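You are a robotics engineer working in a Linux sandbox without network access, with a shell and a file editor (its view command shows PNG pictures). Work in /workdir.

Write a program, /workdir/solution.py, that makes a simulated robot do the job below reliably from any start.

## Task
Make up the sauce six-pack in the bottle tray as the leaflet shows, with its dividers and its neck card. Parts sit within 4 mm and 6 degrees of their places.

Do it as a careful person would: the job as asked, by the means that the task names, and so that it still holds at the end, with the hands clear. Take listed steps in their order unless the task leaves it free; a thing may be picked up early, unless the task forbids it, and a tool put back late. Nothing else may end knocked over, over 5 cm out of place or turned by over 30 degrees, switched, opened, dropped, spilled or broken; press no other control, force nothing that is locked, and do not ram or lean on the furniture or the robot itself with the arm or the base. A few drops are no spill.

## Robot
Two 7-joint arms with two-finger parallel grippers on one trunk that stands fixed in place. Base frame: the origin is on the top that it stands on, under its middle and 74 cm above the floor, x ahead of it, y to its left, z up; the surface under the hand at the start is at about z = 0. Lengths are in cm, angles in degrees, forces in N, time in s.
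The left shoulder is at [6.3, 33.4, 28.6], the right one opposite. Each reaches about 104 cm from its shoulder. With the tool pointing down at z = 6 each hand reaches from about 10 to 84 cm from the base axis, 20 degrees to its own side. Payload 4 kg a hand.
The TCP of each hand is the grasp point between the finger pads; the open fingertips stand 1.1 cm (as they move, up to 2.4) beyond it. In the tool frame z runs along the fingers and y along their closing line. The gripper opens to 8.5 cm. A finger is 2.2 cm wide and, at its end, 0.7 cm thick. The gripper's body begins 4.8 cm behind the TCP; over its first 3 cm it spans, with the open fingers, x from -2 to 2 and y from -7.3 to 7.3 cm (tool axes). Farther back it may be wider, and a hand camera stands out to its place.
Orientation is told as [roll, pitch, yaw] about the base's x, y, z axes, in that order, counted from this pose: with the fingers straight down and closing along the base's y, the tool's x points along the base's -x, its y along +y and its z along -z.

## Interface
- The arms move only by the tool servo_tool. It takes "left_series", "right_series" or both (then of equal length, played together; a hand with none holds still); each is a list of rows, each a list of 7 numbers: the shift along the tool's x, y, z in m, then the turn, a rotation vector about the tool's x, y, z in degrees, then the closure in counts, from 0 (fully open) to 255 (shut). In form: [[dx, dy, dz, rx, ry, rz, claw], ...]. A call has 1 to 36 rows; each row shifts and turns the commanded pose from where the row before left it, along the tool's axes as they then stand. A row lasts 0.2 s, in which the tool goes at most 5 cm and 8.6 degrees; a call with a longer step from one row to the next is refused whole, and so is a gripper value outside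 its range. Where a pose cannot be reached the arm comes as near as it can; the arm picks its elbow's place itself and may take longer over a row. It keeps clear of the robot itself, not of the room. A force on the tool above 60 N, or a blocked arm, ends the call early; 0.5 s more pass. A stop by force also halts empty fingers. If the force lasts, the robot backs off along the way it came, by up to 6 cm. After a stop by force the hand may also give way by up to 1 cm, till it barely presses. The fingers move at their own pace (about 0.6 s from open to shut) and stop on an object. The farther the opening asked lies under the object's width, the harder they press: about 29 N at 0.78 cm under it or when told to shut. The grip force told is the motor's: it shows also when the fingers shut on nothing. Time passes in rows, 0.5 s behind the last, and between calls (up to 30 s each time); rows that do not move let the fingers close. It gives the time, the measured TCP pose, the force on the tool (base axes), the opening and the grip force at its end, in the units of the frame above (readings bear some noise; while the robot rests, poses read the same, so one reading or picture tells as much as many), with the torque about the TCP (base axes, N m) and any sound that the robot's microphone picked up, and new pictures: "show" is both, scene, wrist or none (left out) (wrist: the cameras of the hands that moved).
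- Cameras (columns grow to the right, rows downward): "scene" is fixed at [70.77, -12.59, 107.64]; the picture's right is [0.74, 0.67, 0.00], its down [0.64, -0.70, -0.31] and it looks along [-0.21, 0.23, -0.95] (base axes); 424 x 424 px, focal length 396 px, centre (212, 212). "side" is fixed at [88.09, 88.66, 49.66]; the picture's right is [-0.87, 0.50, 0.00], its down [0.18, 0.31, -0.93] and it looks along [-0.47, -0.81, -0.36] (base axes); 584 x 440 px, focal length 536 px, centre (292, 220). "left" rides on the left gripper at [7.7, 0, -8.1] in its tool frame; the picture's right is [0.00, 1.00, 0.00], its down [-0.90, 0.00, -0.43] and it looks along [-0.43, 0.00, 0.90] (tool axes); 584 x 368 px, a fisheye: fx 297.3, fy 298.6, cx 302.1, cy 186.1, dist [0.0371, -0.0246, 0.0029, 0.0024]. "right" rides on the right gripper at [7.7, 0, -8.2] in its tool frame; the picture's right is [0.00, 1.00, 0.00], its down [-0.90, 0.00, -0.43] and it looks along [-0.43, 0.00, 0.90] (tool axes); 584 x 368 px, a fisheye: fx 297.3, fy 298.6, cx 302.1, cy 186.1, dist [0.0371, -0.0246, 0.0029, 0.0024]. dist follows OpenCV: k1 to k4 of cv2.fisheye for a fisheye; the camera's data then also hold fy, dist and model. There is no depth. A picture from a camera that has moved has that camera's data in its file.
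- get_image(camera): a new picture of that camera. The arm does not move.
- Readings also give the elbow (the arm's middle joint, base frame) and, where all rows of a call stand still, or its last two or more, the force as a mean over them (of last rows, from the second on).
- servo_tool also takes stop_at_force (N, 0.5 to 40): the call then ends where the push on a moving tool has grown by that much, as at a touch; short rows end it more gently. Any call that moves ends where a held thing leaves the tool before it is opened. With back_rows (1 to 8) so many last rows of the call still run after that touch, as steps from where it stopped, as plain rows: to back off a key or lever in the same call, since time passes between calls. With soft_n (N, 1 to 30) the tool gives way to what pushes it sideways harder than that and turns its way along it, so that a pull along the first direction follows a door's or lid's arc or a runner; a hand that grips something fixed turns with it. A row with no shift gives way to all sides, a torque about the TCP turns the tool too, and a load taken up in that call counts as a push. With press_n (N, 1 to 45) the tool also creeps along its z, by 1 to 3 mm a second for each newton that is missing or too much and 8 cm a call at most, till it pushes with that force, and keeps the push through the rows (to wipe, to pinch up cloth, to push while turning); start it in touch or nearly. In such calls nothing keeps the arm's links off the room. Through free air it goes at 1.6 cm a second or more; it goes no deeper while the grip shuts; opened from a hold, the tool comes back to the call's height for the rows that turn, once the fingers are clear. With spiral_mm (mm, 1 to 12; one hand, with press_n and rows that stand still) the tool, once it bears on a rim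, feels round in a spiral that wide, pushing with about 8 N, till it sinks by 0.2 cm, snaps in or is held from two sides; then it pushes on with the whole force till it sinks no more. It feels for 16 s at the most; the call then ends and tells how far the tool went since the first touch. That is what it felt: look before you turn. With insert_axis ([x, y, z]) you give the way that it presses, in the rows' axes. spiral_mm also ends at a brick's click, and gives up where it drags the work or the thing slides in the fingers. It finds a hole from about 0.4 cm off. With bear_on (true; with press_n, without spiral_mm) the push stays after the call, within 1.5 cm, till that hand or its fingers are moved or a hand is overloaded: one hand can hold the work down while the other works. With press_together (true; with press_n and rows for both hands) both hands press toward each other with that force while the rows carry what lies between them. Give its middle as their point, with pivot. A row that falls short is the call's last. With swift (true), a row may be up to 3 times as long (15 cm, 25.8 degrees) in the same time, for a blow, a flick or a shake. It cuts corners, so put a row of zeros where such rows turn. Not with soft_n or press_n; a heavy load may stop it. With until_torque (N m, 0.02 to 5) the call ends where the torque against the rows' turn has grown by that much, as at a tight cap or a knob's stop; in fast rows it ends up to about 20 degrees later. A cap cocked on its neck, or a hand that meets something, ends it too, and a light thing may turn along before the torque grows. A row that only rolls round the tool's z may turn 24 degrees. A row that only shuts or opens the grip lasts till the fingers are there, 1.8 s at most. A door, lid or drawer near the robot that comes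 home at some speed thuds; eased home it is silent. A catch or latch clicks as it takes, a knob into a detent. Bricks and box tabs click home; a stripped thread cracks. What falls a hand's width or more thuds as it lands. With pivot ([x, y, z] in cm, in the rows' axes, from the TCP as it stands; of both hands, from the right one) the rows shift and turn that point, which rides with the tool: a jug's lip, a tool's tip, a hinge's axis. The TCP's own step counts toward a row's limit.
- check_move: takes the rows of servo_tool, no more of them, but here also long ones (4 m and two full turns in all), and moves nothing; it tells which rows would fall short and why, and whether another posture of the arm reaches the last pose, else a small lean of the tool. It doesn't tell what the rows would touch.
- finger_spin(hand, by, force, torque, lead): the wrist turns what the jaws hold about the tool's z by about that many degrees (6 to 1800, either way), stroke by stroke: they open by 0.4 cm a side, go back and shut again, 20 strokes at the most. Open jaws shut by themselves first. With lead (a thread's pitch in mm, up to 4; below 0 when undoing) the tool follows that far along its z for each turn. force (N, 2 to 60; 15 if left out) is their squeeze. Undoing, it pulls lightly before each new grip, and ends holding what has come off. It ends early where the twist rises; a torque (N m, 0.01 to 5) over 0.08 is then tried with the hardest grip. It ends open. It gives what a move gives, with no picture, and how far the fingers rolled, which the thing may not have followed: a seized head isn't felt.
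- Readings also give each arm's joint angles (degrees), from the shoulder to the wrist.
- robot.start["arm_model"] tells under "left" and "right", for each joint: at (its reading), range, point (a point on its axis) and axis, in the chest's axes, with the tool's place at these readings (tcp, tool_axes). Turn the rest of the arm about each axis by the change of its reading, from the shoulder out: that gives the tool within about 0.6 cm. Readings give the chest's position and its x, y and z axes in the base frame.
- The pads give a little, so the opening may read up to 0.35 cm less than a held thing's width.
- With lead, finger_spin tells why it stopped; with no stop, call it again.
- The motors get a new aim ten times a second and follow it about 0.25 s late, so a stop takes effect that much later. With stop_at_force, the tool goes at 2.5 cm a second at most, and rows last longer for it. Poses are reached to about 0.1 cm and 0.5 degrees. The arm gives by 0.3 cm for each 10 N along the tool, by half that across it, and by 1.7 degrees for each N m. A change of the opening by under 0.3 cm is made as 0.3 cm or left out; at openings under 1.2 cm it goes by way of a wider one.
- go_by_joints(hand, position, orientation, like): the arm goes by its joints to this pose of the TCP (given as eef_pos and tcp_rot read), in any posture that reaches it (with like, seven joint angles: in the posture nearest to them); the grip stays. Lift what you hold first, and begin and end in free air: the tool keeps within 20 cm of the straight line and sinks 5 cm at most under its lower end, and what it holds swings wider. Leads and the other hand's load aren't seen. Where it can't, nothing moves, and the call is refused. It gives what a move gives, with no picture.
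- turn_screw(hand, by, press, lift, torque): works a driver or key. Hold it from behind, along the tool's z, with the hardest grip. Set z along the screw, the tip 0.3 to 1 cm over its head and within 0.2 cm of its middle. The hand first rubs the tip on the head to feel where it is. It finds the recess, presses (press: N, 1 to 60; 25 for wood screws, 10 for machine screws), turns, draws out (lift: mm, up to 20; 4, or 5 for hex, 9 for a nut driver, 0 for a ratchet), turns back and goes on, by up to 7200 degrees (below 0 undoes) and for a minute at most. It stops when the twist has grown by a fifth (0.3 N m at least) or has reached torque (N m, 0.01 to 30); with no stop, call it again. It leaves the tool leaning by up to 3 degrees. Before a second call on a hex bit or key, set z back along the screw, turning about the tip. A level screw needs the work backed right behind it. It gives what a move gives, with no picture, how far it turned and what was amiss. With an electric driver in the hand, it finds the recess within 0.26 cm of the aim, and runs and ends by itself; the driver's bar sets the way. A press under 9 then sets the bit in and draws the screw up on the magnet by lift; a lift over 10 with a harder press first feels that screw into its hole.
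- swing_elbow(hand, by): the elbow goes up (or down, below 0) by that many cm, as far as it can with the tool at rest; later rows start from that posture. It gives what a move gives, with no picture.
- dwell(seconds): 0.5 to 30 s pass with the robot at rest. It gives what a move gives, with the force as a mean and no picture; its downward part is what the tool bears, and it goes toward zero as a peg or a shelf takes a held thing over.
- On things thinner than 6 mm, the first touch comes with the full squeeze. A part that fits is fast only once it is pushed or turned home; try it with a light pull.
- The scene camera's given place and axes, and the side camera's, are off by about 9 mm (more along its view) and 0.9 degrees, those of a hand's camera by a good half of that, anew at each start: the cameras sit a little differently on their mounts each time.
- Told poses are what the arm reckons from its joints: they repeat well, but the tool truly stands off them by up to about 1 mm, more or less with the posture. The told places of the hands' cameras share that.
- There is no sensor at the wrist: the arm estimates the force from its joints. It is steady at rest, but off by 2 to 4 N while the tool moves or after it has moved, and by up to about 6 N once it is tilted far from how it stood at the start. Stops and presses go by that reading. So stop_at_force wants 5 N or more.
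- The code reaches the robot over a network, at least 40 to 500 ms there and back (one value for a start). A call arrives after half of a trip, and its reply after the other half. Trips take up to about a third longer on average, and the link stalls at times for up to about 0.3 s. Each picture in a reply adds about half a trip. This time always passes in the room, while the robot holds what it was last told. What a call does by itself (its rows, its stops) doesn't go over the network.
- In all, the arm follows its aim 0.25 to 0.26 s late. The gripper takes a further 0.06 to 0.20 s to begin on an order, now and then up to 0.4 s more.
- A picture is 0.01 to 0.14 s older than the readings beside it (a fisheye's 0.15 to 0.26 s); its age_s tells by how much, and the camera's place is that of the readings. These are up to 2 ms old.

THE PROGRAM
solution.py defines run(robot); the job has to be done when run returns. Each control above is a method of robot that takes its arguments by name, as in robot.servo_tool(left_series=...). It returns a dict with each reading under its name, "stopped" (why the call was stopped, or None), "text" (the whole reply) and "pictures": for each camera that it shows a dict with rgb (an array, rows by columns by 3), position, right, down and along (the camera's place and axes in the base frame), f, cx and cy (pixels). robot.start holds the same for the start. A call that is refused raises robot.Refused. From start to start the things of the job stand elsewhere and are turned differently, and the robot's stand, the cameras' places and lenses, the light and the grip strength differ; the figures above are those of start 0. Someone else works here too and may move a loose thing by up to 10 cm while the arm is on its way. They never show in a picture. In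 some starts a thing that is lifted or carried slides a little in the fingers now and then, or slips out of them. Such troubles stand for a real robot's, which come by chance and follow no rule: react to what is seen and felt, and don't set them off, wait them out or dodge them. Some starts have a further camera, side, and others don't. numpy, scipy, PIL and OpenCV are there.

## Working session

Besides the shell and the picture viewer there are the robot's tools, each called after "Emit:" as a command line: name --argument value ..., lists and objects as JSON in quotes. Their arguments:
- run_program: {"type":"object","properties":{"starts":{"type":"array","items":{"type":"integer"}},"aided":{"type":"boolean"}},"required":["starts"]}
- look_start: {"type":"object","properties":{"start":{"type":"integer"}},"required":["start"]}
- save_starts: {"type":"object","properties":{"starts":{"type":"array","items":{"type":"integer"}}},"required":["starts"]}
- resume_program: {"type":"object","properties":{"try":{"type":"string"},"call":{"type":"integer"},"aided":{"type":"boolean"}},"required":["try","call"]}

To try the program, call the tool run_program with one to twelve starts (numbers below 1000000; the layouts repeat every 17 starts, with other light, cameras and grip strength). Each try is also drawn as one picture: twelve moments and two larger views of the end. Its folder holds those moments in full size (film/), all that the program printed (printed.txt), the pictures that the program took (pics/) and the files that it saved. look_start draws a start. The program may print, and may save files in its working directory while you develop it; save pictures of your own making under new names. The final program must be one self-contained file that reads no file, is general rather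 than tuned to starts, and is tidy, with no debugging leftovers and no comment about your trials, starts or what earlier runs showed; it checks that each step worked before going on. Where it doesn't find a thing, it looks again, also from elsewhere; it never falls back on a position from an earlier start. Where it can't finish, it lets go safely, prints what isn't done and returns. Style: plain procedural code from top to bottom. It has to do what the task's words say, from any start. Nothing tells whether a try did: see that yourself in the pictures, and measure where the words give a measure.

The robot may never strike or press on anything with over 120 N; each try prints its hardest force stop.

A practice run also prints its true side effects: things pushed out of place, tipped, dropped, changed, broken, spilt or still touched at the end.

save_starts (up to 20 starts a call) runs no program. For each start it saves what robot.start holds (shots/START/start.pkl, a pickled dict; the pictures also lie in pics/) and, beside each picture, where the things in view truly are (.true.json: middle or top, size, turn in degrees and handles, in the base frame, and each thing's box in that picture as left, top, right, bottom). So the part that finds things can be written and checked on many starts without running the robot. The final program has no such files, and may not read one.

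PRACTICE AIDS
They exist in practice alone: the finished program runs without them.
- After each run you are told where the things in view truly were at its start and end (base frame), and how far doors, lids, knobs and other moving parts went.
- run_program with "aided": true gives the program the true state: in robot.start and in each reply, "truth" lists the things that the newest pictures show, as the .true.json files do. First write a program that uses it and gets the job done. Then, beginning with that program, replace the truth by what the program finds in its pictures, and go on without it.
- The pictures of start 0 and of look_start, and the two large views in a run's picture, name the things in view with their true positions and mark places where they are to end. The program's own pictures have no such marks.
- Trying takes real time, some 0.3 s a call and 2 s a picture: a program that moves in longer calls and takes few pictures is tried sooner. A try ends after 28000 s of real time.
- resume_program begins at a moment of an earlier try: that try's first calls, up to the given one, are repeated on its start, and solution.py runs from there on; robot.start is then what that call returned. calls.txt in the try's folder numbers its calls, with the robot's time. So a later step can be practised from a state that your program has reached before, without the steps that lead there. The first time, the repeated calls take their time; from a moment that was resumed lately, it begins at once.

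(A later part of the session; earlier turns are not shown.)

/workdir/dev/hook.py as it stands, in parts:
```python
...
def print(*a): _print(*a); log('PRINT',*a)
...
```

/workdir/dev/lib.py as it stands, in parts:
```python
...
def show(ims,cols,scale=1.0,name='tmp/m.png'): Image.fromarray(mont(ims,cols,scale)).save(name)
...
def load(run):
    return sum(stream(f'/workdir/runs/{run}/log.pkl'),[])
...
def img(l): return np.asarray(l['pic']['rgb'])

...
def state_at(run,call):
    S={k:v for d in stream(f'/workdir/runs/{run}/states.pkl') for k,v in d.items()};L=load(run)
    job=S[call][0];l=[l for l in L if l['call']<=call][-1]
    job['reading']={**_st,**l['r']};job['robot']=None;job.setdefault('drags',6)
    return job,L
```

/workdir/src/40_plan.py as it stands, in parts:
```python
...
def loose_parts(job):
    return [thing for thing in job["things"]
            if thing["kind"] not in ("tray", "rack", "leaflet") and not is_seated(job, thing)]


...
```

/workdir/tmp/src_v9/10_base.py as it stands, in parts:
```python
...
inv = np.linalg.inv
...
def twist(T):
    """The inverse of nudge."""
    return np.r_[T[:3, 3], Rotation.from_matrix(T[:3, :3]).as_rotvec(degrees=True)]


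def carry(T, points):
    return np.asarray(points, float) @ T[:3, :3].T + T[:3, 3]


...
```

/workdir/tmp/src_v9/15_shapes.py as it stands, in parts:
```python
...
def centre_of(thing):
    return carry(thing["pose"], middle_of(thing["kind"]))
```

```bash
cd /workdir && cat src/20_arm.py
```

```text
# ---------------------------------------------------------------- kinematics

def arm_model(start, hand):
    """Joint axes and tool pose of an arm that stands straight up."""
    told = start["arm_model"][hand]
    chest = np.eye(4)
    chest[:3, :3] = np.array(start["chest axes"]).T
    chest[:3, 3] = start["chest position"]
    tool = np.eye(4)
    tool[:3, :3] = Rotation.from_matrix(np.array(told["tool_axes"]).T).as_matrix()
    tool[:3, 3] = told["tcp"]
    axes = np.array(told["axis"]) @ chest[:3, :3].T
    arm = {"point": carry(chest, told["point"]), "axis": axes / norm(axes)[:, None], "tool": chest @ tool}
    tools, points, axes = forward(arm, -np.radians(told["at"])[None])
    return {"point": points[0], "axis": axes[0], "tool": tools[0], "range": np.radians(told["range"])}


def turns(axis, angles):
    K = np.cross(np.eye(3), axis)
    return np.eye(3) + np.sin(angles)[:, None, None] * K + (1 - np.cos(angles))[:, None, None] * (K @ K)


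def forward(arm, q):
    """Tool poses, joint points and joint axes for rows of joint angles."""
    T = np.tile(np.eye(4), (len(q), 1, 1))
    step = T.copy()
    points, axes = [], []
    for point, axis, angles in zip(arm["point"], arm["axis"], q.T):
        points.append(T[:, :3, :3] @ point + T[:, :3, 3])
        axes.append(T[:, :3, :3] @ axis)
        step[:, :3, :3] = turns(axis, angles)
        step[:, :3, 3] = point - step[:, :3, :3] @ point
        T = T @ step
    return T @ arm["tool"], np.stack(points, 1), np.stack(axes, 1)


def track(arm, q, goals, rounds=4):
    """The least change of the joints that brings the tool to the goals, and whether it does."""
    for _ in range(rounds + 1):
        T, points, axes = forward(arm, q)
        turn = 0.5 * np.cross(T[:, :3, :3], goals[:, :3, :3], axis=1).sum(2)
        miss = np.c_[(goals[:, :3, 3] - T[:, :3, 3]) / 30, turn]
        J = np.concatenate([np.cross(axes, T[:, None, :3, 3] - points) / 30, axes], 2)
        change = J @ np.linalg.solve(J.transpose(0, 2, 1) @ J + 1e-4 * np.eye(6), miss[..., None])
        q = q + np.clip(change[..., 0], -0.4, 0.4)
    return q, norm(miss) < 2e-3


def postures(arm, goals, swivels=(0, -30, 30, -60, 60)):
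    """Elbow-up postures for tool poses: the joint angles and the index of each one's goal."""
    index, swivel, flip = (np.array(v) for v in zip(*itertools.product(range(len(goals)), swivels, (1, -1))))
    goals = np.asarray(goals)[index]
    height = arm["point"][:, 2]
    upper, fore, hand = height[3] - height[1], height[5] - height[3], arm["tool"][2, 3] - height[5]
    wrist = goals[:, :3, 3] - hand * goals[:, :3, 2] - [*arm["point"][0, :2], height[1]]
    a = np.zeros((len(index), 7))
    a[:, 2] = np.radians(swivel)
    a[:, 3] = np.arccos(np.clip((norm(wrist) ** 2 - upper ** 2 - fore ** 2) / (2 * upper * fore), -1, 0.99))
    out, up = fore * np.sin(a[:, 3]), upper + fore * np.cos(a[:, 3])
    ahead, aside = out * np.cos(a[:, 2]), out * np.sin(a[:, 2])
    a[:, 1] = np.arccos(np.clip(wrist[:, 2] / np.hypot(ahead, up), -1, 1)) - np.arctan2(ahead, up)
    a[:, 0] = np.arctan2(wrist[:, 1], wrist[:, 0]) - np.arctan2(aside, ahead * np.cos(a[:, 1]) + up * np.sin(a[:, 1]))
    signs = np.sign(arm["axis"].sum(1))
    M = (forward(arm, a * signs)[0][:, :3, :3] @ arm["tool"][:3, :3].T).transpose(0, 2, 1)
    M = M @ goals[:, :3, :3] @ arm["tool"][:3, :3].T
    a[:, 4] = np.arctan2(flip * M[:, 1, 2], flip * M[:, 0, 2])
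    a[:, 5] = flip * np.arccos(np.clip(M[:, 2, 2], -1, 1))
    a[:, 6] = np.arctan2(flip * M[:, 2, 1], -flip * M[:, 2, 0])
    q, reached = track(arm, a * signs, goals)
    q = (q + np.pi) % (2 * np.pi) - np.pi
    good = reached & (joint_room(arm, q).min(1) > np.radians(2)) & (np.abs(q[:, 4]) < np.radians(125))
    return q[good], index[good]


def joint_room(arm, q):
    return np.minimum(q - arm["range"][:, 0], arm["range"][:, 1] - q)


# ---------------------------------------------------------------- clearance

def finger_reach(opening):
    """How far the fingertips stand beyond the TCP."""
    return 2.3 - 1.2 * (opening / OPEN) ** 2.5


def hand_balls(opening):
    """Balls (x, y, z, radius) that fill the hand, in the tool frame."""
    tip, half = finger_reach(opening), opening / 2
    balls = [(0, 0, -11.5, 4.1), (0, 0, -16, 4.1), (0, 0, -21, 4.2), (0, 0, -26, 4.5), (0, 0, -31, 5.4),
             (5.3, 0, -11, 2.0), (-4.2, 0, -10, 2.4)]
    for s in (-1, 1):
        balls += [(0, 2 * s, -7.2, 2.6), (7.9, s, -9.8, 2.2), (6, 2.6 * s, -15.2, 2.7),
                  (0, s * (half + 1.7), tip - 5.1, 1.65), (0, s * (4.8 + 0.1 * opening), -6.2 - 0.2 * opening, 1.7),
                  (0, s * (3.3 + 0.3 * opening), -4.5 - 0.15 * opening, 1.6)]
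        for x in (-0.55, 0.55):
            balls += [(x, s * (half + 0.35), tip - 0.5, 0.55), (x, s * (half + 0.65), tip - 1.5, 0.65),
                      (x, s * (half + 0.65), tip - 2.9, 0.7)]
    return np.array(balls)


def link_balls(points):
    """Balls along the upper arm and the forearm, for rows of joint points."""
    balls = [np.c_[points[:, a] + share * (points[:, b] - points[:, a]), np.full(len(points), radius)]
             for a, b, share, radius in [(1, 3, 0, 6.8), (1, 3, 0.2, 6.8), (1, 3, 0.4, 5.5), (1, 3, 0.6, 5.0),
                                         (1, 3, 0.8, 6.3), (1, 3, 1, 6.8), (3, 5, 0.25, 6.0), (3, 5, 0.5, 4.5),
                                         (3, 5, 0.75, 4.5)]]
    return np.stack(balls, 1)


def solid(T, x, y, z, radius=0.0):
    """A box over the ranges x, y and z of the frame T, grown sideways by a radius."""
    low, high = np.array([x, y, z], float).T
    return inv(T @ frame(*(low + high) / 2))[:3], (high - low) / 2, radius


def fixed_solids(arms):
    """The camera mast and the two arm bases."""
    solids = [solid(frame(), (0, 0), (0, 0), (0, 9), 5.6), solid(frame(), (-9, 4), (0, 0), (8, 12.5), 4.0),
              solid(frame(-0.5, 0, 11, pitch=-12.5), (0, 0), (0, 0), (0, 63), 3.5),
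              solid(frame(-13, 0, 80), (-3, 3), (-7, 7), (-9, 9), 5.0)]
    for arm in arms.values():
        solids.append(solid(frame(*arm["point"][0, :2]), (-2, 0), (0, 0), (0, 26), 5.2))
    return solids


def distance_to(solids, points, table=True):
    """The distance from each point to the nearest solid, or to the table."""
    nearest = points[..., 2] + (0 if table else np.inf)
    for into, half, radius in solids:
        d = np.abs(points @ into[:, :3].T + into[:, 3]) - half
        side = np.hypot(np.maximum(d[..., 0], 0), np.maximum(d[..., 1], 0)) - radius
        side += np.minimum(np.maximum(d[..., 0], d[..., 1]), 0)
        gap = np.hypot(np.maximum(side, 0), np.maximum(d[..., 2], 0)) + np.minimum(np.maximum(side, d[..., 2]), 0)
        nearest = np.minimum(nearest, gap)
    return nearest


def ball_room(solids, balls):
    """The least gap between a set of balls and the solids or the table, for rows of them."""
    return (distance_to(solids, balls[..., :3]) - balls[..., 3]).min(1)


def ball_gap(a, b):
    """The least gap between two sets of balls, for rows of them."""
    squares = norm(a[..., :, None, :3]) ** 2 + norm(b[..., None, :, :3]) ** 2
    apart = np.sqrt(np.abs(squares - 2 * a[..., :3] @ np.swapaxes(b[..., :3], -1, -2)))
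    return (apart - a[..., :, None, 3] - b[..., None, :, 3]).min((1, 2))


def placed_balls(tools, balls):
    centres = balls[:, :3] @ tools[:, :3, :3].transpose(0, 2, 1) + tools[:, None, :3, 3]
    return np.concatenate([centres, np.broadcast_to(balls[:, 3:], (len(tools), len(balls), 1))], 2)


def surroundings(job, hand, opening, solids, load=None, other=None):
    """What a move of one arm has to keep apart: its hand and load, the solids and the other arm.

    other is the posture of the other arm, if that is not its present one.
    """
    q = joints(job, other_hand(hand)) if other is None else other
    tool, points, _ = forward(job["arms"][other_hand(hand)], q[None])
    balls = hand_balls(opening)
    if load is not None:
        balls = np.r_[balls, np.c_[load, np.full(len(load), 0.2)]]
    return {"arm": job["arms"][hand], "balls": balls, "solids": solids + job["fixed"],
            "other": np.r_[link_balls(points)[0], placed_balls(tool, hand_balls(OPEN))[0]]}


def gaps_of(room, q):
    """The least gaps between the arm and the solids, itself and the other arm, for rows of joint angles."""
    if len(q) > 300:
        return np.concatenate([gaps_of(room, half) for half in np.array_split(q, 2)])
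    tools, points, _ = forward(room["arm"], q)
    hand, links = placed_balls(tools, room["balls"]), link_balls(points)
    return np.c_[ball_room(room["solids"], np.concatenate([hand, links[:, 2:]], 1)),
                 ball_gap(hand, links[:, :4]) - 0.5,
                 ball_gap(np.concatenate([hand, links], 1), room["other"]) - 1.0]


def clearance(room, q):
    return gaps_of(room, q).min(1)


def other_hand(hand):
    return HANDS[1 - HANDS.index(hand)]


# ---------------------------------------------------------------- planning

def strain(arm, q):
    """How awkward postures are: near joint limits, with a straight wrist or with the elbow swung out."""
    near_limit = np.maximum(1 - joint_room(arm, q) / np.radians([25, 15, 25, 10, 25, 10, 20]), 0)
    straight = np.maximum(1 - np.abs(q[:, [5, 3]]) / np.radians([20, 35]), 0)
    return 3 * (near_limit ** 2).sum(1) + 2 * (straight ** 2).sum(1) + 0.7 * q[:, 2] ** 2 + 0.15 * q[:, 4] ** 2


def backed(tools, distance):
    """Tool poses moved out of their grips: upward where the fingers close sideways, else back along them."""
    tools = np.array(tools)
    tools[..., :3, 3] += distance * np.where(np.abs(tools[..., 2, 1:2]) < 0.1, (0, 0, 1), -tools[..., :3, 2])
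    return tools


def strokes(room, goals, height, least=0.1):
    """Postures from which the tool can go in a straight line of some length into one of the goals.

    Returns the joint angles at the top of each stroke, the index of its goal and its cost.
    """
    arm, goals = room["arm"], np.asarray(goals)
    free = np.flatnonzero(ball_room(room["solids"], placed_balls(goals, room["balls"])) > least)
    if not len(free):
        return np.zeros((0, 7)), free, np.zeros(0)
    q, index = postures(arm, goals[free])
    index = free[index]
    cost = np.zeros(len(q))
    steps = int(np.ceil(height / 3))
    for step in range(steps + 1):
        if not len(q):
            break
        before = q
        q, good = track(arm, q, backed(goals[index], height * step / max(steps, 1)), 2)
        gap = clearance(room, q)
        swing = np.abs(q - before).max(1)
        good &= (gap > least) & (joint_room(arm, q).min(1) > np.radians(2)) & (swing < np.radians(20))
        cost = np.maximum(cost, strain(arm, q) + 8 * swing ** 2 + 2 * np.maximum(1 - gap / 2.5, 0) ** 2)
        q, index, cost = q[good], index[good], cost[good]
    return q, index, cost


def travel(a, b):
    """A measure of the time between postures."""
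    return np.abs(a - b).max(-1) + 0.2 * norm((a - b)[..., :6])


def between(a, b, step=2.0):
    change = np.degrees(np.abs(b - a)) * [1, 1, 1, 1, 0.6, 0.6, 0.25]
    return np.linspace(a, b, int(change.max() / step) + 2)


def postures_near(room, start, goal, spread, random):
    """Free postures above and beside the straight line between two, the handiest first."""
    arm, count = room["arm"], 150
    q = start + random.choice([0, 0, 0.25, 0.5, 0.75, 1, 1], (count, 1)) * (goal - start)
    tools = forward(arm, q)[0]
    tools[:, :3, 3] += spread * np.c_[random.normal(0, 8, (count, 2)), random.uniform(0, 20, count)]
    q = np.clip(track(arm, q, tools, 6)[0], arm["range"][:, 0] + 0.1, arm["range"][:, 1] - 0.1)
    q = q[clearance(room, q) > 1.5]
    return list(q[np.argsort(travel(start, q) + travel(q, goal) + forward(arm, q)[0][:, 2, 3] / 40)][:60])


def route(room, start, goal, keep=None):
    """Postures to go through, in straight lines of the joints, without touching anything.

    keep is a direction in the tool frame that has to stay roughly upright on the way.
    """
    arm = room["arm"]
    ends = np.array([start, goal])
    end_gaps = gaps_of(room, ends)
    end_tools = forward(arm, ends)[0]

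    def passable(a, b):
        q = between(a, b)
        tools = forward(arm, q)[0]
        if keep is not None and (tools[:, 2, :3] @ keep).min() < np.cos(np.radians(30)):
            return False
        away = norm(tools[:, None, :3, 3] - end_tools[:, :3, 3])
        needed = np.minimum((end_gaps - 0.3 + 0.1 * away[..., None]).min(1), 1.5)
        return bool(np.all(gaps_of(room, q) > needed))

    def reach(ways, via, branching):
        """Add a way to a posture: straight from the end where the ways begin, or branching off the nearest ones."""
        if not any(way[-1] is via for way in ways):
            stems = sorted(ways[1:], key=lambda way: travel(way[-1], via))[:2] if branching else ways[:1]
            ways += itertools.islice((way + [via] for way in stems if passable(way[-1], via)), 1)
        return next((way for way in ways if way[-1] is via), None)

    if passable(start, goal):
        return [goal]
    random = np.random.default_rng(0)
    from_start, from_goal = [[start]], [[goal]]
    for spread in (0.3, 0.6, 1.0, 1.5, 2.0, 2.5):
        for branching, via in itertools.product((False, True), postures_near(room, start, goal, spread, random)):
            first, last = reach(from_start, via, branching), reach(from_goal, via, branching)
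            if first and last:
                return first[1:] + last[-2::-1]
    return None


# ---------------------------------------------------------------- moving

def joints(job, hand):
    return np.radians(job["reading"][hand + "_joint angles"])


def tool_pose(job, hand):
    roll, pitch, yaw = job["reading"][hand + "_tcp_rot"]
    return frame(*job["reading"][hand + "_eef_pos"], yaw, pitch, roll) @ DOWN


def opening_of(job, hand):
    return job["reading"][hand + "_opening"]


def rows_to(job, hand, goal, step):
    """Rows of servo_tool from the commanded pose straight to the goal."""
    T = job["aim"][hand]
    shift = goal[:3, 3] - T[:3, 3]
    turn = twist(inv(T) @ goal)[3:]
    count = int(max(norm(shift) / step, norm(turn) / (2 * step))) + 1
    rows = []
    for _ in range(count):
        move = np.r_[T[:3, :3].T @ shift, turn] / count
        rows.append([*(move[:3] / 100).tolist(), *move[3:].tolist(), job["claw"][hand]])
        T = T @ nudge(move)
    return rows


def slide_to(job, hand, goal, step=3.0, **options):
    """Move the tool in a straight line. Returns why it stopped early, or None."""
    rows = rows_to(job, hand, goal, step)
    for first in range(0, len(rows), 36):
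        job["reading"] = job["robot"].servo_tool(**{hand + "_series": rows[first:first + 36]}, show="none", **options)
        stopped = job["reading"]["stopped"]
        if stopped:
            break
    now = tool_pose(job, hand)
    miss = twist(inv(goal) @ now)
    if not stopped and (norm(miss[:3]) > 0.6 or norm(miss[3:]) > 2.5):
        stopped = "fell short"
    job["aim"][hand] = now if stopped else goal
    return stopped


def set_grip(job, hand, opening):
    job["claw"][hand] = int(round(255 * (1 - opening / OPEN)))
    job["reading"] = job["robot"].servo_tool(**{hand + "_series": [[0] * 6 + [job["claw"][hand]]]}, show="none")
    if job["reading"]["stopped"]:
        job["aim"][hand] = tool_pose(job, hand)


def legs_of(arm, a, b):
    """Cut a line of the joints so that the tool stays close to a straight line on each leg."""
    path = forward(arm, np.linspace(a, b, 15))[0][:, :3, 3]
    bow = norm(path - np.linspace(path[0], path[-1], 15)).max()
    if bow < 14 and path[:, 2].min() > min(path[0, 2], path[-1, 2]) - 3:
        return [b]
    return legs_of(arm, a, (a + b) / 2) + legs_of(arm, (a + b) / 2, b)


def swing_to(job, hand, q):
    """One move by the joints. Returns why it did not arrive, or None."""
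    goal = forward(job["arms"][hand], q[None])[0][0]
    angles = Rotation.from_matrix((goal @ DOWN)[:3, :3]).as_euler("xyz", degrees=True)
    try:
        job["reading"] = job["robot"].go_by_joints(hand=hand, position=goal[:3, 3].tolist(),
                                                   orientation=angles.tolist(), like=np.degrees(q).tolist())
    except job["robot"].Refused:
        return "refused"
    stopped = job["reading"]["stopped"]
    job["aim"][hand] = tool_pose(job, hand) if stopped else goal
    if not stopped and np.abs(joints(job, hand) - q).max() > np.radians(25):
        return "another posture"
    return stopped


def follow(job, hand, way):
    """Go through the postures of a route, halving a move that is refused. Returns why it did not arrive, or None."""
    for via in way:
        ahead = legs_of(job["arms"][hand], joints(job, hand), via)
        while ahead:
            stopped = swing_to(job, hand, ahead[0])
            if stopped == "refused" and np.abs(ahead[0] - joints(job, hand)).max() > np.radians(10):
                ahead.insert(0, (joints(job, hand) + ahead[0]) / 2)
            elif stopped:
                return stopped
            else:
                del ahead[0]
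    return None


def rest_posture(job, hand):
    """The arm turned out to its own side with the hand high, clear of the work and of the other arm."""
    arm = job["arms"][hand]
    q = np.radians([0, -10, 0, 85, 0, 100, 0.0])
    q[0] = np.radians(105) * np.sign(arm["point"][0, 1]) * np.sign(arm["axis"][0, 2])
    q[6] = np.clip(joints(job, hand)[6], -2.5, 2.5)
    return q
```

```bash
cd /workdir && cat tmp/q6.py; cat dev/lib.py; cat dev/sim.py; cat dev/s.sh; cat dev/hook.py; cat dev/inject3.py
```

```text
exec(open('dev/sim.py').read())
job,L=state_at('028_start600',71)
for _ in range(3):
    t0=time.process_time();plan=plan_step(job,*open_steps(job)[0]);print(plan['part']['kind'],apply(job,plan),time.process_time()-t0)
import sys,pickle,glob,time
sys.path.insert(0,'/workdir/dev')
from mont import mont
from PIL import Image
for f in sorted(glob.glob('/workdir/src/*.py')): exec(compile(open(f).read(),f,'exec'))
exec(open('/workdir/dev/truthjob.py').read())
def show(ims,cols,scale=1.0,name='tmp/m.png'): Image.fromarray(mont(ims,cols,scale)).save(name)
def draw(view,things,reach=4,S=2):
    im=cv2.resize(view['rgb'],None,fx=S,fy=S,interpolation=cv2.INTER_CUBIC)
    for t in things:
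        m,_,_=sightings(view,t,reach);P=seen_points(view,t)
        for uv,e in zip(project(view,carry(t['pose'],P)),m):
            c=(255,0,255) if np.isnan(e) else (0,255,0) if abs(e)<1 else (255,128,0)
            cv2.circle(im,tuple(np.rint((uv+.5)*S-.5).astype(int).tolist()),1,c,-1)
    return im
_st=pickle.load(open('/workdir/shots/0/start.pkl','rb'));ARMS={h:arm_model(_st,h) for h in HANDS}
def logview(l,M):
    balls=np.concatenate([arm_balls(ARMS[h],np.radians(l['r'][h+'_joint angles']))[:(-4 if h==l['cam'] else None)] for h in HANDS])
    return make_view(l['pic'],M[l['cam']],balls)
PAL=np.array([(0,0,0),(0,0,255),(140,80,20),(255,255,255),(0,200,0),(255,0,0),(255,255,0)],np.uint8)
np.set_printoptions(precision=2,suppress=True,linewidth=180)
def calibrated(L):
    first=[l['tag'] for l in L].index('grip')
    ls=L[:first]+[l for l in L[first:] if l['tag']=='tray']
    M={c:np.zeros(6) for c in('left','right','scene')}
    V=[logview(l,M) for l in ls]
    tray=[t for l in L for t in things_from(l['truth']) if t['kind']=='tray'][0];T0=tray['pose']
    fit(V,[tray],[ON_TABLE],(14,8,4,2,2),list(M.values()))
    return M,tray,T0
def toolof(l):
    return tool_pose({'reading':l['r']},l['cam'])
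def load(run):
    return sum(stream(f'/workdir/runs/{run}/log.pkl'),[])
def stream(p):
    f=open(p,'rb')
    while True:
        try: yield pickle.load(f)
        except (EOFError,pickle.UnpicklingError): return
def V(l,mount=None): return make_view(l['pic'],l['mount'] if mount is None else mount,robot_balls({'arms':ARMS,'reading':l['r']},l['cam']))
def img(l): return np.asarray(l['pic']['rgb'])

def seen_points(view,t):
    P,_=outline(view,t['kind'],t['pose']);local=carry(inv(camera_pose(view))@t['pose'],P)
    seen=(local[:,2]>1)&(norm(local)<sample(view['depth'],pixels(view,local))+.5)
    if t['kind'] in COLOURS: seen&=P[:,2]>BOTTLE_SHOULDER
    return P[seen]
def old(things): return [{'kind':t['kind'],'pose':t['pose'],'lost':t.get('lost',t.get('state')=='lost')} for t in things]
def job_at(L,n):
    l=L[n];job=new_job(None,{**_st,**l['r']});job['things']=old(l['things']);job['held']={};job['busy']=l['cam'] if l['cam'] in HANDS else 'left'
    job['edge']=table_edge_in([V(x) for x in L[:11]])
    for k in ('tray','rack'): job[k]=[t for t in job['things'] if t['kind']==k][0]
    return job
def err(thing,truth):
    c=centre_of(thing);ts=sorted([t for t in truth if kind_of(t['name'])==thing['kind']],key=lambda t:norm(c-t['centre']))
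    return f"{thing['kind']} {c} lean {lean_of(thing['pose']):.0f}"+(f" err {c-ts[0]['centre']} tilt {ts[0]['tilt']}" if ts else '')
def state_at(run,call):
    S={k:v for d in stream(f'/workdir/runs/{run}/states.pkl') for k,v in d.items()};L=load(run)
    job=S[call][0];l=[l for l in L if l['call']<=call][-1]
    job['reading']={**_st,**l['r']};job['robot']=None;job.setdefault('drags',6)
    return job,L
exec(open('/workdir/dev/lib.py').read())
import json
def layout(n):
    tr={}
    for f in glob.glob(f'/workdir/shots/{n}/pics/*.true.json'):
        j=json.load(open(f))
        for t in (j['things'] if isinstance(j,dict) else j): tr[t['name'],tuple(np.round(t['centre']))]=t
    st=pickle.load(open(f'/workdir/shots/{n}/start.pkl','rb'))
    job=new_job(None,dict(st));job['things']=things_from(list(tr.values()));job['held']={};job['busy']='left';job['mounts']={};job['drags']=10
    for k in ('tray','rack'): job[k]=[t for t in job['things'] if t['kind']==k][0]
    job['edge']=EDGES[n]
    for h in HANDS: job['reading'][h+'_joint angles']=np.degrees(rest_posture(job,h))
    return job
EDGES={n:np.array([(-5,-45,0),(70,-45,0),(70,85,0),(-5,85,0)],float) for n in range(17)}
def apply(job,plan):
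    s=''
    if not plan['put']:
        plan['part']['pose']=dragged(job,plan['part'],plan['shift']*(.8 if plan['grip'].get('hovers') else 1));job['drags']-=1
        return f"{plan['hand'][0]}{'PUSH' if plan['grip'].get('hovers') else 'RUB' if plan['grip']['cost']>20 else 'DRAG'}{plan['shift'][:2].round(0)}"
    while plan:
        h=plan['hand'];job['busy']=h
        job['reading'][h+'_joint angles']=np.degrees(plan['put']['q']);job['reading'][other_hand(h)+'_joint angles']=np.degrees(rest_posture(job,other_hand(h)))
        plan['part']['pose']=plan['place']
        fin=any(sits_at(plan['part'],*st) for st in places(job))
        s+=f"{h[0]}{plan['cost']:.0f}({plan['grip']['width']},{plan['grip']['around']})"+('' if fin else '>' if plan['onward'] else '_' if lean_of(plan['place'])>45 else '^')
        plan=plan['onward']
    return s

def fall(job,part,rng,spread=9):
    """drop somewhere between its place and the tray"""
    kind=part['kind']
    for _ in range(2000):
        a,b=centre_of(part),centre_of(job['tray'])
        p=a+(b-a)*rng.choice([0,rng.uniform()])+rng.normal(0,spread,3);yaw=rng.uniform(0,360)
        if kind=='card':
            T=frame(p[0],p[1],0,yaw)@(frame(z=0.15)@frame(0,0,0,roll=0) if rng.uniform()<0 else frame(z=4.0,roll=128.8))
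        else: T=frame(p[0],p[1])@lying(kind,yaw)
        pts=carry(T,np.concatenate([outline_points(kind),np.concatenate(SHAPES[kind])]))
        sol=solids_except(job,part)+job['fixed']+[solid(job['tray']['pose'],(-8,8),(-5,5),(0,5))]
        if distance_to(sol,pts,table=False).min()>0.1 and inside_edge(job['edge'],pts).min()>1:
            part['pose']=T;return

def topview(job,part,S=8,half=25):
    c=centre_of(part);xs=np.arange(-half,half,1/S);G=np.stack(np.meshgrid(c[0]+xs,c[1]-xs),-1)
    im=np.zeros((len(xs),len(xs),3),np.uint8)
    for z,col in ((0.3,60),(1.5,100),(4,150),(8,200),(14,255)):
        P=np.dstack([G,np.full(G.shape[:2],z)]);im[distance_to(solids_except(job,part)+job['fixed'],P,table=False)<0.05]=col
    pts=carry(part['pose'],np.concatenate(SHAPES[part['kind']]))
    cv2.polylines(im,[cv2.convexHull((np.c_[pts[:,0]-c[0]+half,half-(pts[:,1]-c[1])]*S).astype(np.int32))],True,(255,0,0),2)
    return im
def case(seed,kinds):
    rng=np.random.default_rng(seed);n=seed%17;job=layout(n)
    k=rng.choice([i for i,(kind,_) in enumerate(STEPS) if kind in kinds])
    for kind,place in places(job)[:k]:
        [p for p in loose_parts(job) if p['kind']==kind][0]['pose']=place
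    kind,place=places(job)[k];part=[p for p in loose_parts(job) if p['kind']==kind][0]
    fall(job,part,rng,9 if kind in COLOURS else 5)
    return job,part


def lean_pose(job,part,rng,family):
    """a divider that leans on something"""
    rack,tray=job['rack']['pose'],job['tray']['pose'];H=DIVIDER_HEIGHT
    others=[p for p in loose_parts(job) if p['kind'] in DIVIDER_HALF and p is not part]
    own=carry(inv(rack),centre_of(part))[1]
    for _ in range(3000):
        s=rng.choice([-1,1]);x=rng.normal(0,1.2);flip=frame(yaw=rng.choice([0,180]))
        if family=='neighbour':   # foot on the rack, top on a neighbour
            ys=[carry(inv(rack),centre_of(p))[1] for p in others]
            if not ys: return False
            y=min(ys,key=lambda y:abs(y-own));s=np.sign(y-own);d=rng.uniform(1.6,5.2)
            if abs(y-own)>5: return False
            a=np.arctan2(d,4.4) if d<3.78 else np.arcsin(d/H)
            T=rack@frame(x,y-s*(d+.33),2.1,roll=-s*np.degrees(a))
        elif family=='rackside':  # foot on the table, on the rack's edge
            d=rng.uniform(1.0,5.0);a=np.arctan2(d,2.0)
            side=rng.choice([0,0,90])
            T=rack@frame(yaw=side)@frame(x,-s*((5.6 if not side else 4)+d+.2/np.cos(a)*np.cos(a)),.15+.1,roll=-s*np.degrees(a))
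        elif family=='racktop':
            T=rack@frame(x,own+rng.uniform(-3,3),2.02)@lying(part['kind'],rng.normal(0,12)+rng.choice([0,180]))
        elif family=='trayside':  # foot on the frame or table, top on the outer wall
            side=rng.choice([0,90]);w=TRAY[1] if not side else TRAY[0];d=rng.uniform(2.2,5.5)
            a=np.arcsin(d/H) if d>2.6 else np.arctan2(d,5.1)
            T=tray@frame(yaw=side)@frame(rng.normal(0,3),-s*(w+d+.2),.2,roll=-s*np.degrees(a))
        elif family=='traytop':
            T=tray@frame(rng.normal(0,3),rng.normal(0,2.5),6.12 if len(open_steps(job))<10 else 5.22)@lying(part['kind'],rng.uniform(0,360))
        elif family=='trayin':
            d=rng.uniform(1.2,4.3);a=np.arcsin(d/H) if d>2.9 else np.arctan2(d,4.9)
            if part['kind']=='long':
                if rng.random()<.5: T=tray@frame(0,rng.uniform(-3,3),5.4,roll=rng.uniform(-80,80))@frame(z=-3.1)
                else: T=tray@frame(s*1.3,rng.uniform(-2,2),3.35,yaw=rng.normal(0,5),pitch=-s*19)@frame(roll=rng.choice([-90,90]))@frame(z=-2.9)
            elif rng.random()<.5: T=tray@frame(x,s*(TRAY[1]-.55-d),.72,roll=-s*np.degrees(a))
            else: T=tray@frame(x,s*(.4+d),.72,roll=s*np.degrees(a))
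        T=T@flip
        pts=carry(T,np.array([(a,0,z) for a in np.linspace(-1,1,25)*(DIVIDER_HALF[part['kind']]-1) for z in np.linspace(0,H,15)]))
        if distance_to(solids_except(job,part)+job['fixed'],pts,table=False).min()>0.0 and inside_edge(job['edge'],pts).min()>1:
            part['pose']=T;return True
    return False
def lean_case(seed,family):
    rng=np.random.default_rng(seed);job=layout(seed%17);k=rng.integers(2 if family=='neighbour' else 3)
    for kind,place in places(job)[:k]:
        ps=[p for p in loose_parts(job) if p['kind']==kind];ps[rng.integers(len(ps))]['pose']=place
    kind,place=places(job)[k];ps=[p for p in loose_parts(job) if p['kind']==kind];part=ps[rng.integers(len(ps))]
    return (job,part) if lean_pose(job,part,rng,family) else (None,None)
#!/bin/bash
# dev/s.sh RUN_startS [width]: condensed log
grep -v '    fitted' /workdir/runs/$1/log.txt | tail -n +16 | grep -v 'set_grip\|========\|evidence\|locate ->\|free_hands\|aim_at_tray\|find_again [a-z]* LOST\|PRINT Trouble: INJ\|sits_right -> (True\|approach -> (True\| TROUBLE' | sed -e 's/; the commanded.*//' -e 's/ dyaw [-0-9.]*//g' -e 's/  */ /g' -e 's/ yaw [-0-9.]*//g' -e 's/ | .* ONWARD.*/ HANDOVER/' -e 's/ | .*//' -e 's/^\[ *[0-9.]* /[/' | cut -c1-${2:-130}


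# ================================================================ development logging
import pickle, copy, traceback, sys as _sys
LOG=[]; _lf=open('log.pkl','wb'); _sf=open('states.pkl','wb'); _f=open('log.txt','w'); _print=print; _J={}; _TRUTH={}; _N=[0]
np.set_printoptions(precision=2,suppress=True,linewidth=200)
def log(*a): _print(f"[{_J['job']['reading']['t'] if 'job' in _J else 0:6.1f} c{_N[0]}]",*a,file=_f,flush=True)
def print(*a): _print(*a); log('PRINT',*a)
def _kind(name):
    for k in ('long','short','green','red','yellow','card','tray','leaflet'):
        if k in name: return k
_H={'card':3.2,'long':2.9,'short':2.9,'tray':2.6,'leaflet':0,'rack':0}
def _err(thing):
    c=centre_of(thing)
    ts=sorted(_TRUTH.get(thing['kind'],[]),key=lambda t:norm(np.array(t['centre'])-c))
    s=f"{thing['kind']}{' LOST' if thing['lost'] else ''} at {c.round(2)} yaw {yaw_of(thing['pose']):.1f} lean {lean_of(thing['pose']):.0f}"
    if ts:
        t=ts[0]; s+=f" err {(c-np.array(t['centre'])).round(2)} dyaw {((yaw_of(thing['pose'])-t['yaw']+90)%180-90) if thing['kind'] not in COLOURS else 0:.1f} tilt {t['tilt']}"
    return s
class _Robot:
    def __init__(s,r): s.r=r; s.start=r.start; s.Refused=r.Refused; s.note(r.start)
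    def note(s,x):
        if x.get('truth'):
            for k in set(_kind(t['name']) for t in x['truth']): _TRUTH[k]=[t for t in x['truth'] if _kind(t['name'])==k]
            _J['truth']=x['truth']
    def __getattr__(s,n):
        def call(**k):
            _N[0]+=1
            try: x=getattr(s.r,n)(**k)
            except s.r.Refused as e:
                log('REFUSED',n,e); raise
            s.note(x)
            if x.get('stopped'): log('  stopped',n,x['stopped'][:150])
            for l in x.get('text','').split('\n'):
                if l.lower().startswith('sound') : log('  ',l[:120])
            return x
        return call
def _state(job): return copy.deepcopy({k:v for k,v in job.items() if k not in('robot','tray_views','reading')})
_view_of=view_of
def view_of(job,camera,picture):
    _J['job']=job
    v=_view_of(job,camera,picture)
    LOG.append(0); pickle.dump([dict(cam=camera,pic=picture,r={k:x for k,x in job['reading'].items() if k not in('pictures','truth')},truth=_J.get('truth'),call=_N[0],
        tag='/'.join(f.name for f in traceback.extract_stack()[:-1] if f.name in _TRACED),mount=v['mount'].copy(),things=job['things'])],_lf); _lf.flush()
    v['n']=len(LOG)-1
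    return v
_TRACED=set()
def _trace(name,before=None,after=None):
    if name not in globals(): return
    f=globals()[name]; _TRACED.add(name)
    def g(*a,**k):
        if before: log(name,before(*a,**k))
        t=time.process_time()
        try: r=f(*a,**k)
        except Trouble as e:
            log(name,'TROUBLE',e); raise
        if after: log(name,'->',after(r,*a,**k),f'({time.process_time()-t:.1f}s)')
        return r
    globals()[name]=g
_STATES={}
def _keep(job):
    pickle.dump({_N[0]:(_state(job),[v['n'] for v in job.get('tray_views',[])])},_sf); _sf.flush(); return ''
def _plan(p):
    if not p: return None
    if not p['put']: return f"DRAG {p['hand']} {p['shift']} "+_err(p['part'])
    return (f"{p['hand']} cost {p['cost']:.1f} grip {p['grip']['width']},{p['grip']['around']} lean {180-lean_of(p['grip']['tool']):.0f} to {p['place'][:3,3]} lean {lean_of(p['place']):.0f} | "
        +_err(p['part'])+(' ONWARD '+_plan(p['onward']) if p['onward'] else ''))
_trace('survey',None,lambda r,job:(_err(job['tray']),job['mounts']))
_trace('find_things',None,lambda r,job,views:str(r)+''.join('\n      '+_err(t) for t in job['things']))
_trace('plan_step',lambda job,kind,*a:'======== '+kind+_keep(job),lambda p,*a:_plan(p))
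_trace('approach',None,lambda r,job,plan:(bool(r),_err(plan['part'])))
_trace('set_grip',None,lambda r,job,hand,o:(hand,o,opening_of(job,hand)))
_trace('take',None,lambda r,job,plan,*a:opening_of(job,plan['hand']))
_trace('aim_at_tray',None,lambda r,job,plan:twist(inv(tool_at(plan['place'],plan['put']))@r))
_trace('lower',None,lambda r,job,plan,goal,*a:(r,twist(inv(goal)@tool_pose(job,plan['hand'])),job['reading'][plan['hand']+'_ft_force']))
_trace('sits_right',None,lambda r,job,part,hand:(bool(r),len(LOG)-1,_err(part)))
_trace('free_hands',lambda job,*a:_keep(job))
_trace('drag',None,lambda r,job,plan:_err(plan['part']))
_trace('put_aside',lambda job,*a:'')
_trace('find_again',lambda job,thing:_keep(job)+_err(thing),lambda r,job,thing:_err(thing))
_trace('locate',None,lambda r,job,thing,views,*a:(bool(r),[v['n'] for v in views]))
def _trueoff(job):
    bs=[np.array(t['centre'])*(1,1,0) for k in COLOURS for t in _TRUTH.get(k,[])]
    if len(bs)!=6: return ''
    d=np.array([min([b-p[:3,3]*(1,1,0) for b in bs],key=norm) for k,p in places(job) if k in COLOURS]);return (d-d.mean(0))[:,:2].round(2).tolist()
_trace('stray_bottle',None,lambda r,job:(r[0]['kind'],r[1][:2,3],r[2][:2],round(float(norm(r[2])),2),'true',_trueoff(job)))
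_trace('pack_is_whole',None,lambda r,job:r)
_fitted=fitted
def fitted(views,kind,*a,**k):
    r=_fitted(views,kind,*a,**k)
    if len(views)<7: log('    fitted',[v.get('n') for v in views],_err(r[0]),r[1],round(r[2],2))
    return r
_is_gone=is_gone
def is_gone(job,thing,views):
    r=_is_gone(job,thing,views)
    if r: log('  GONE',[v.get('n') for v in views],_err(thing),evidence(scenes(job,views,thing),thing))
    return r
_sits=sits_right
_evidence=evidence
def sits_right(job,part,hand):
    global evidence
    def evidence(v,t):
        r=_evidence(v,t); log('    evidence',np.round(r,1)); return r
    try: return _sits(job,part,hand)
    finally: evidence=_evidence
_run=run
def run(robot):
    try: _run(_Robot(robot))
    except Exception:
        log(traceback.format_exc()); _print(traceback.format_exc()[-600:])
    finally:
        import resource
        if 'job' in _J: _print('t',_J['job']['reading']['t'],'calls',_N[0],'cpu',round(time.process_time()),'MB',resource.getrusage(resource.RUSAGE_SELF).ru_maxrss//1024)


# ================================================================ practice only: let go on the way
_P={'long':.7,'short':.6,'card':.7,'green':.45,'red':.45,'yellow':.45}
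_R={}
def _rng(job):
    if 'r' not in _R: _R['r']=np.random.default_rng(int(np.asarray(job['robot'].start['pictures']['scene']['rgb']).sum())+_N[0])
    return _R['r']
_transfer=transfer
def transfer(job,plan):
    rng=_rng(job);part,hand=plan['part'],plan['hand']
    if job['held'] or part.get('tested') or rng.random()>_P[part['kind']]:
        part['tested']=True
        return _transfer(job,plan)
    part['tested']=True
    take(job,plan)
    share=0 if rng.random()<.45 else rng.uniform(0,.6)
    if share:
        held=burden(plan);room=surroundings(job,hand,opening_of(job,hand),solids_except(job,part),held['load'])
        way=[joints(job,hand)]+route(room,joints(job,hand),plan['put']['q'],held['keep'])
        x=min(share,.999)*(len(way)-1);i=int(x)
        follow(job,hand,way[1:i+1]+[way[i]+(x-i)*(way[i+1]-way[i])])
    log('INJECT',part['kind'],round(share,2),tool_pose(job,hand)[:3,3])
    set_grip(job,hand,plan['grip']['width']+.8);slide_to(job,hand,raised(job['aim'][hand],4));set_grip(job,hand,0)
    raise Trouble(f'INJECT {_N[0]}')
```

```bash
cd /workdir && dev/s.sh 031_start646 200 | tail -60; cat tmp/n.py; cat tmp/f.py
```

```text
[c37] plan_step -> right cost 1.2 grip 0.3,2.6 lean 0 to [40.1 5.04 0.3 ] lean 0
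[c49] take -> 0.28 (0.0s)
[c50] INJECT long 0.32 [ 35.95 -12.74 14.22]
[c68] find_again -> long at [ 36.01 -12.31 4.21] lean 11 err [ 0.11 -0.01 0.01] tilt 11 (13.6s)
[c68] plan_step -> right cost 1.4 grip 0.3,2.6 lean 10 to [40.1 5.04 0.3 ] lean 0
[c77] take -> 0.28 (0.0s)
[c81] lower -> (True, array([-0.03, -0.02, 0.02, 0.09, 0.1 , 0.04]), [-1.1, 0.9, 1.3]) (0.0s)
[c85] plan_step -> right cost 2.7 grip 0.3,2.6 lean 0 to [40.1 2.39 0.3 ] lean 0
[c97] take -> 0.28 (0.0s)
[c97] INJECT short 0 [ 39.35 -17.66 13.72]
[c115] find_again -> short at [ 37.1 -19.56 3.79] lean 48 err [ 0.1 0.04 -0.01] tilt 49 (12.4s)
[c115] plan_step -> DRAG left [0.01 3.5 0. ] short at [ 37.1 -19.56 3.79] lean 48 err [ 0.1 0.04 -0.01] tilt 49 (0.8s)
[c128] drag -> short LOST at [ 37.11 -16.06 3.79] lean 48 err [-0.19 -0.16 -0.21] tilt 41 (0.0s)
[c140] find_again -> short at [ 37.28 -15.88 3.74] lean 47 err [ 0.18 0.02 -0.06] tilt 47 (11.0s)
[c140] plan_step -> right cost 2.2 grip 0.3,3.0 lean 0 to [ 50. -35. 0.] lean 0
[c152] take -> 0.28 (0.0s)
[c155] lower -> (True, array([ 0.03, 0. , 0. , -0.1 , 0.1 , -0.06]), [-0.2, 0.1, 1.4]) (0.0s)
[c157] PRINT Trouble: no arm can bring the short divider to its place.
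[c170] find_again -> short at [ 37.24 -15.87 3.84] lean 45 err [0.14 0.03 0.04] tilt 47 (11.8s)
[c182] find_again -> short at [ 35.15 -16.73 3.5 ] lean 0 err [0.35 0.07 0. ] tilt 7 (10.0s)
[c182] PRINT Trouble: no arm can bring the short divider to its place.
[c194] find_again -> short at [ 37.24 -15.87 3.83] lean 45 err [0.14 0.03 0.03] tilt 47 (9.6s)
[c206] find_again -> short at [ 35.17 -16.75 3.5 ] lean 0 err [ 0.37 0.05 -0. ] tilt 7 (10.4s)
[c206] PRINT Trouble: no arm can bring the short divider to its place.
[c210] PRINT Not in place: short divider, short divider, green bottle, green bottle, red bottle, red bottle, yellow bottle, yellow bottle, neck card.
exec(open('dev/sim.py').read())
for family in sys.argv[1].split(','):
  good=total=0
  for seed in eval(sys.argv[2]):
    job,part=lean_case(seed,family)
    if not job: continue
    c,l=centre_of(part),lean_of(part['pose']);out=[];t0=time.process_time();ok=False
    try:
        for _ in range(8):
            ok=not any(p is part for p in loose_parts(job))
            if ok: break
            out.append(apply(job,plan_step(job,*open_steps(job)[0])))
    except Trouble as e: out.append('-')
    good+=ok;total+=1
    print('OK ' if ok else 'BAD',family,seed,part['kind'],c.round(0),f'lean {l:.0f}',' '.join(out),f'{time.process_time()-t0:.0f}s',flush=True)
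  print('==',family,good,total,flush=True)
exec(open('dev/sim.py').read())
kinds=sys.argv[1].split(',')
for seed in (eval(sys.argv[2])):
    rng=np.random.default_rng(seed);n=seed%17;job=layout(n)
    if len(job['things'])<13: continue
    k=rng.choice([i for i,(kind,_) in enumerate(STEPS) if kind in kinds])
    for kind,place in places(job)[:k]:
        [p for p in loose_parts(job) if p['kind']==kind][0]['pose']=place
    kind,place=places(job)[k];part=[p for p in loose_parts(job) if p['kind']==kind][0]
    fall(job,part,rng,9 if kind in COLOURS else 5);c=centre_of(part);out=[];t0=time.process_time();ok=False
    try:
        for _ in range(12):
            ok=not any(p is part for p in loose_parts(job))
            if ok: break
            out.append(apply(job,plan_step(job,*open_steps(job)[0])))
    except Trouble as e: out.append(str(e))
    print('OK ' if ok else 'BAD',seed,kind,c[:2].round(0),' '.join(out),f'{time.process_time()-t0:.0f}s',flush=True)
```

```bash
cd /workdir && cat > tmp/r1.py <<'E'
exec(open('dev/sim.py').read())
L=load('031_start646')
ls=[l for l in L if 128<l['call']<=140]
print([(l['cam'],l['call']) for l in ls])
show([img(l) for l in ls[:6]],3,1.0)
job,L=state_at('031_start646',182)
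R=job['rack']['pose']
for p in loose_parts(job):
    if p['kind']=='short': print(twist(inv(R)@p['pose']),carry(inv(R),centre_of(p)),p['lost'])
E
OMP_NUM_THREADS=1 python tmp/r1.py
```

```text
[('left', 132), ('left', 134), ('left', 136), ('left', 138), ('scene', 139), ('side', 140)]
[  3.92  -4.19   1.73   5.31  67.3  165.64] [ 4.1  -2.17  3.81] False
[ 3.25 -0.07  0.6   0.    0.    0.22] [ 3.25 -0.07  3.5 ] False
```

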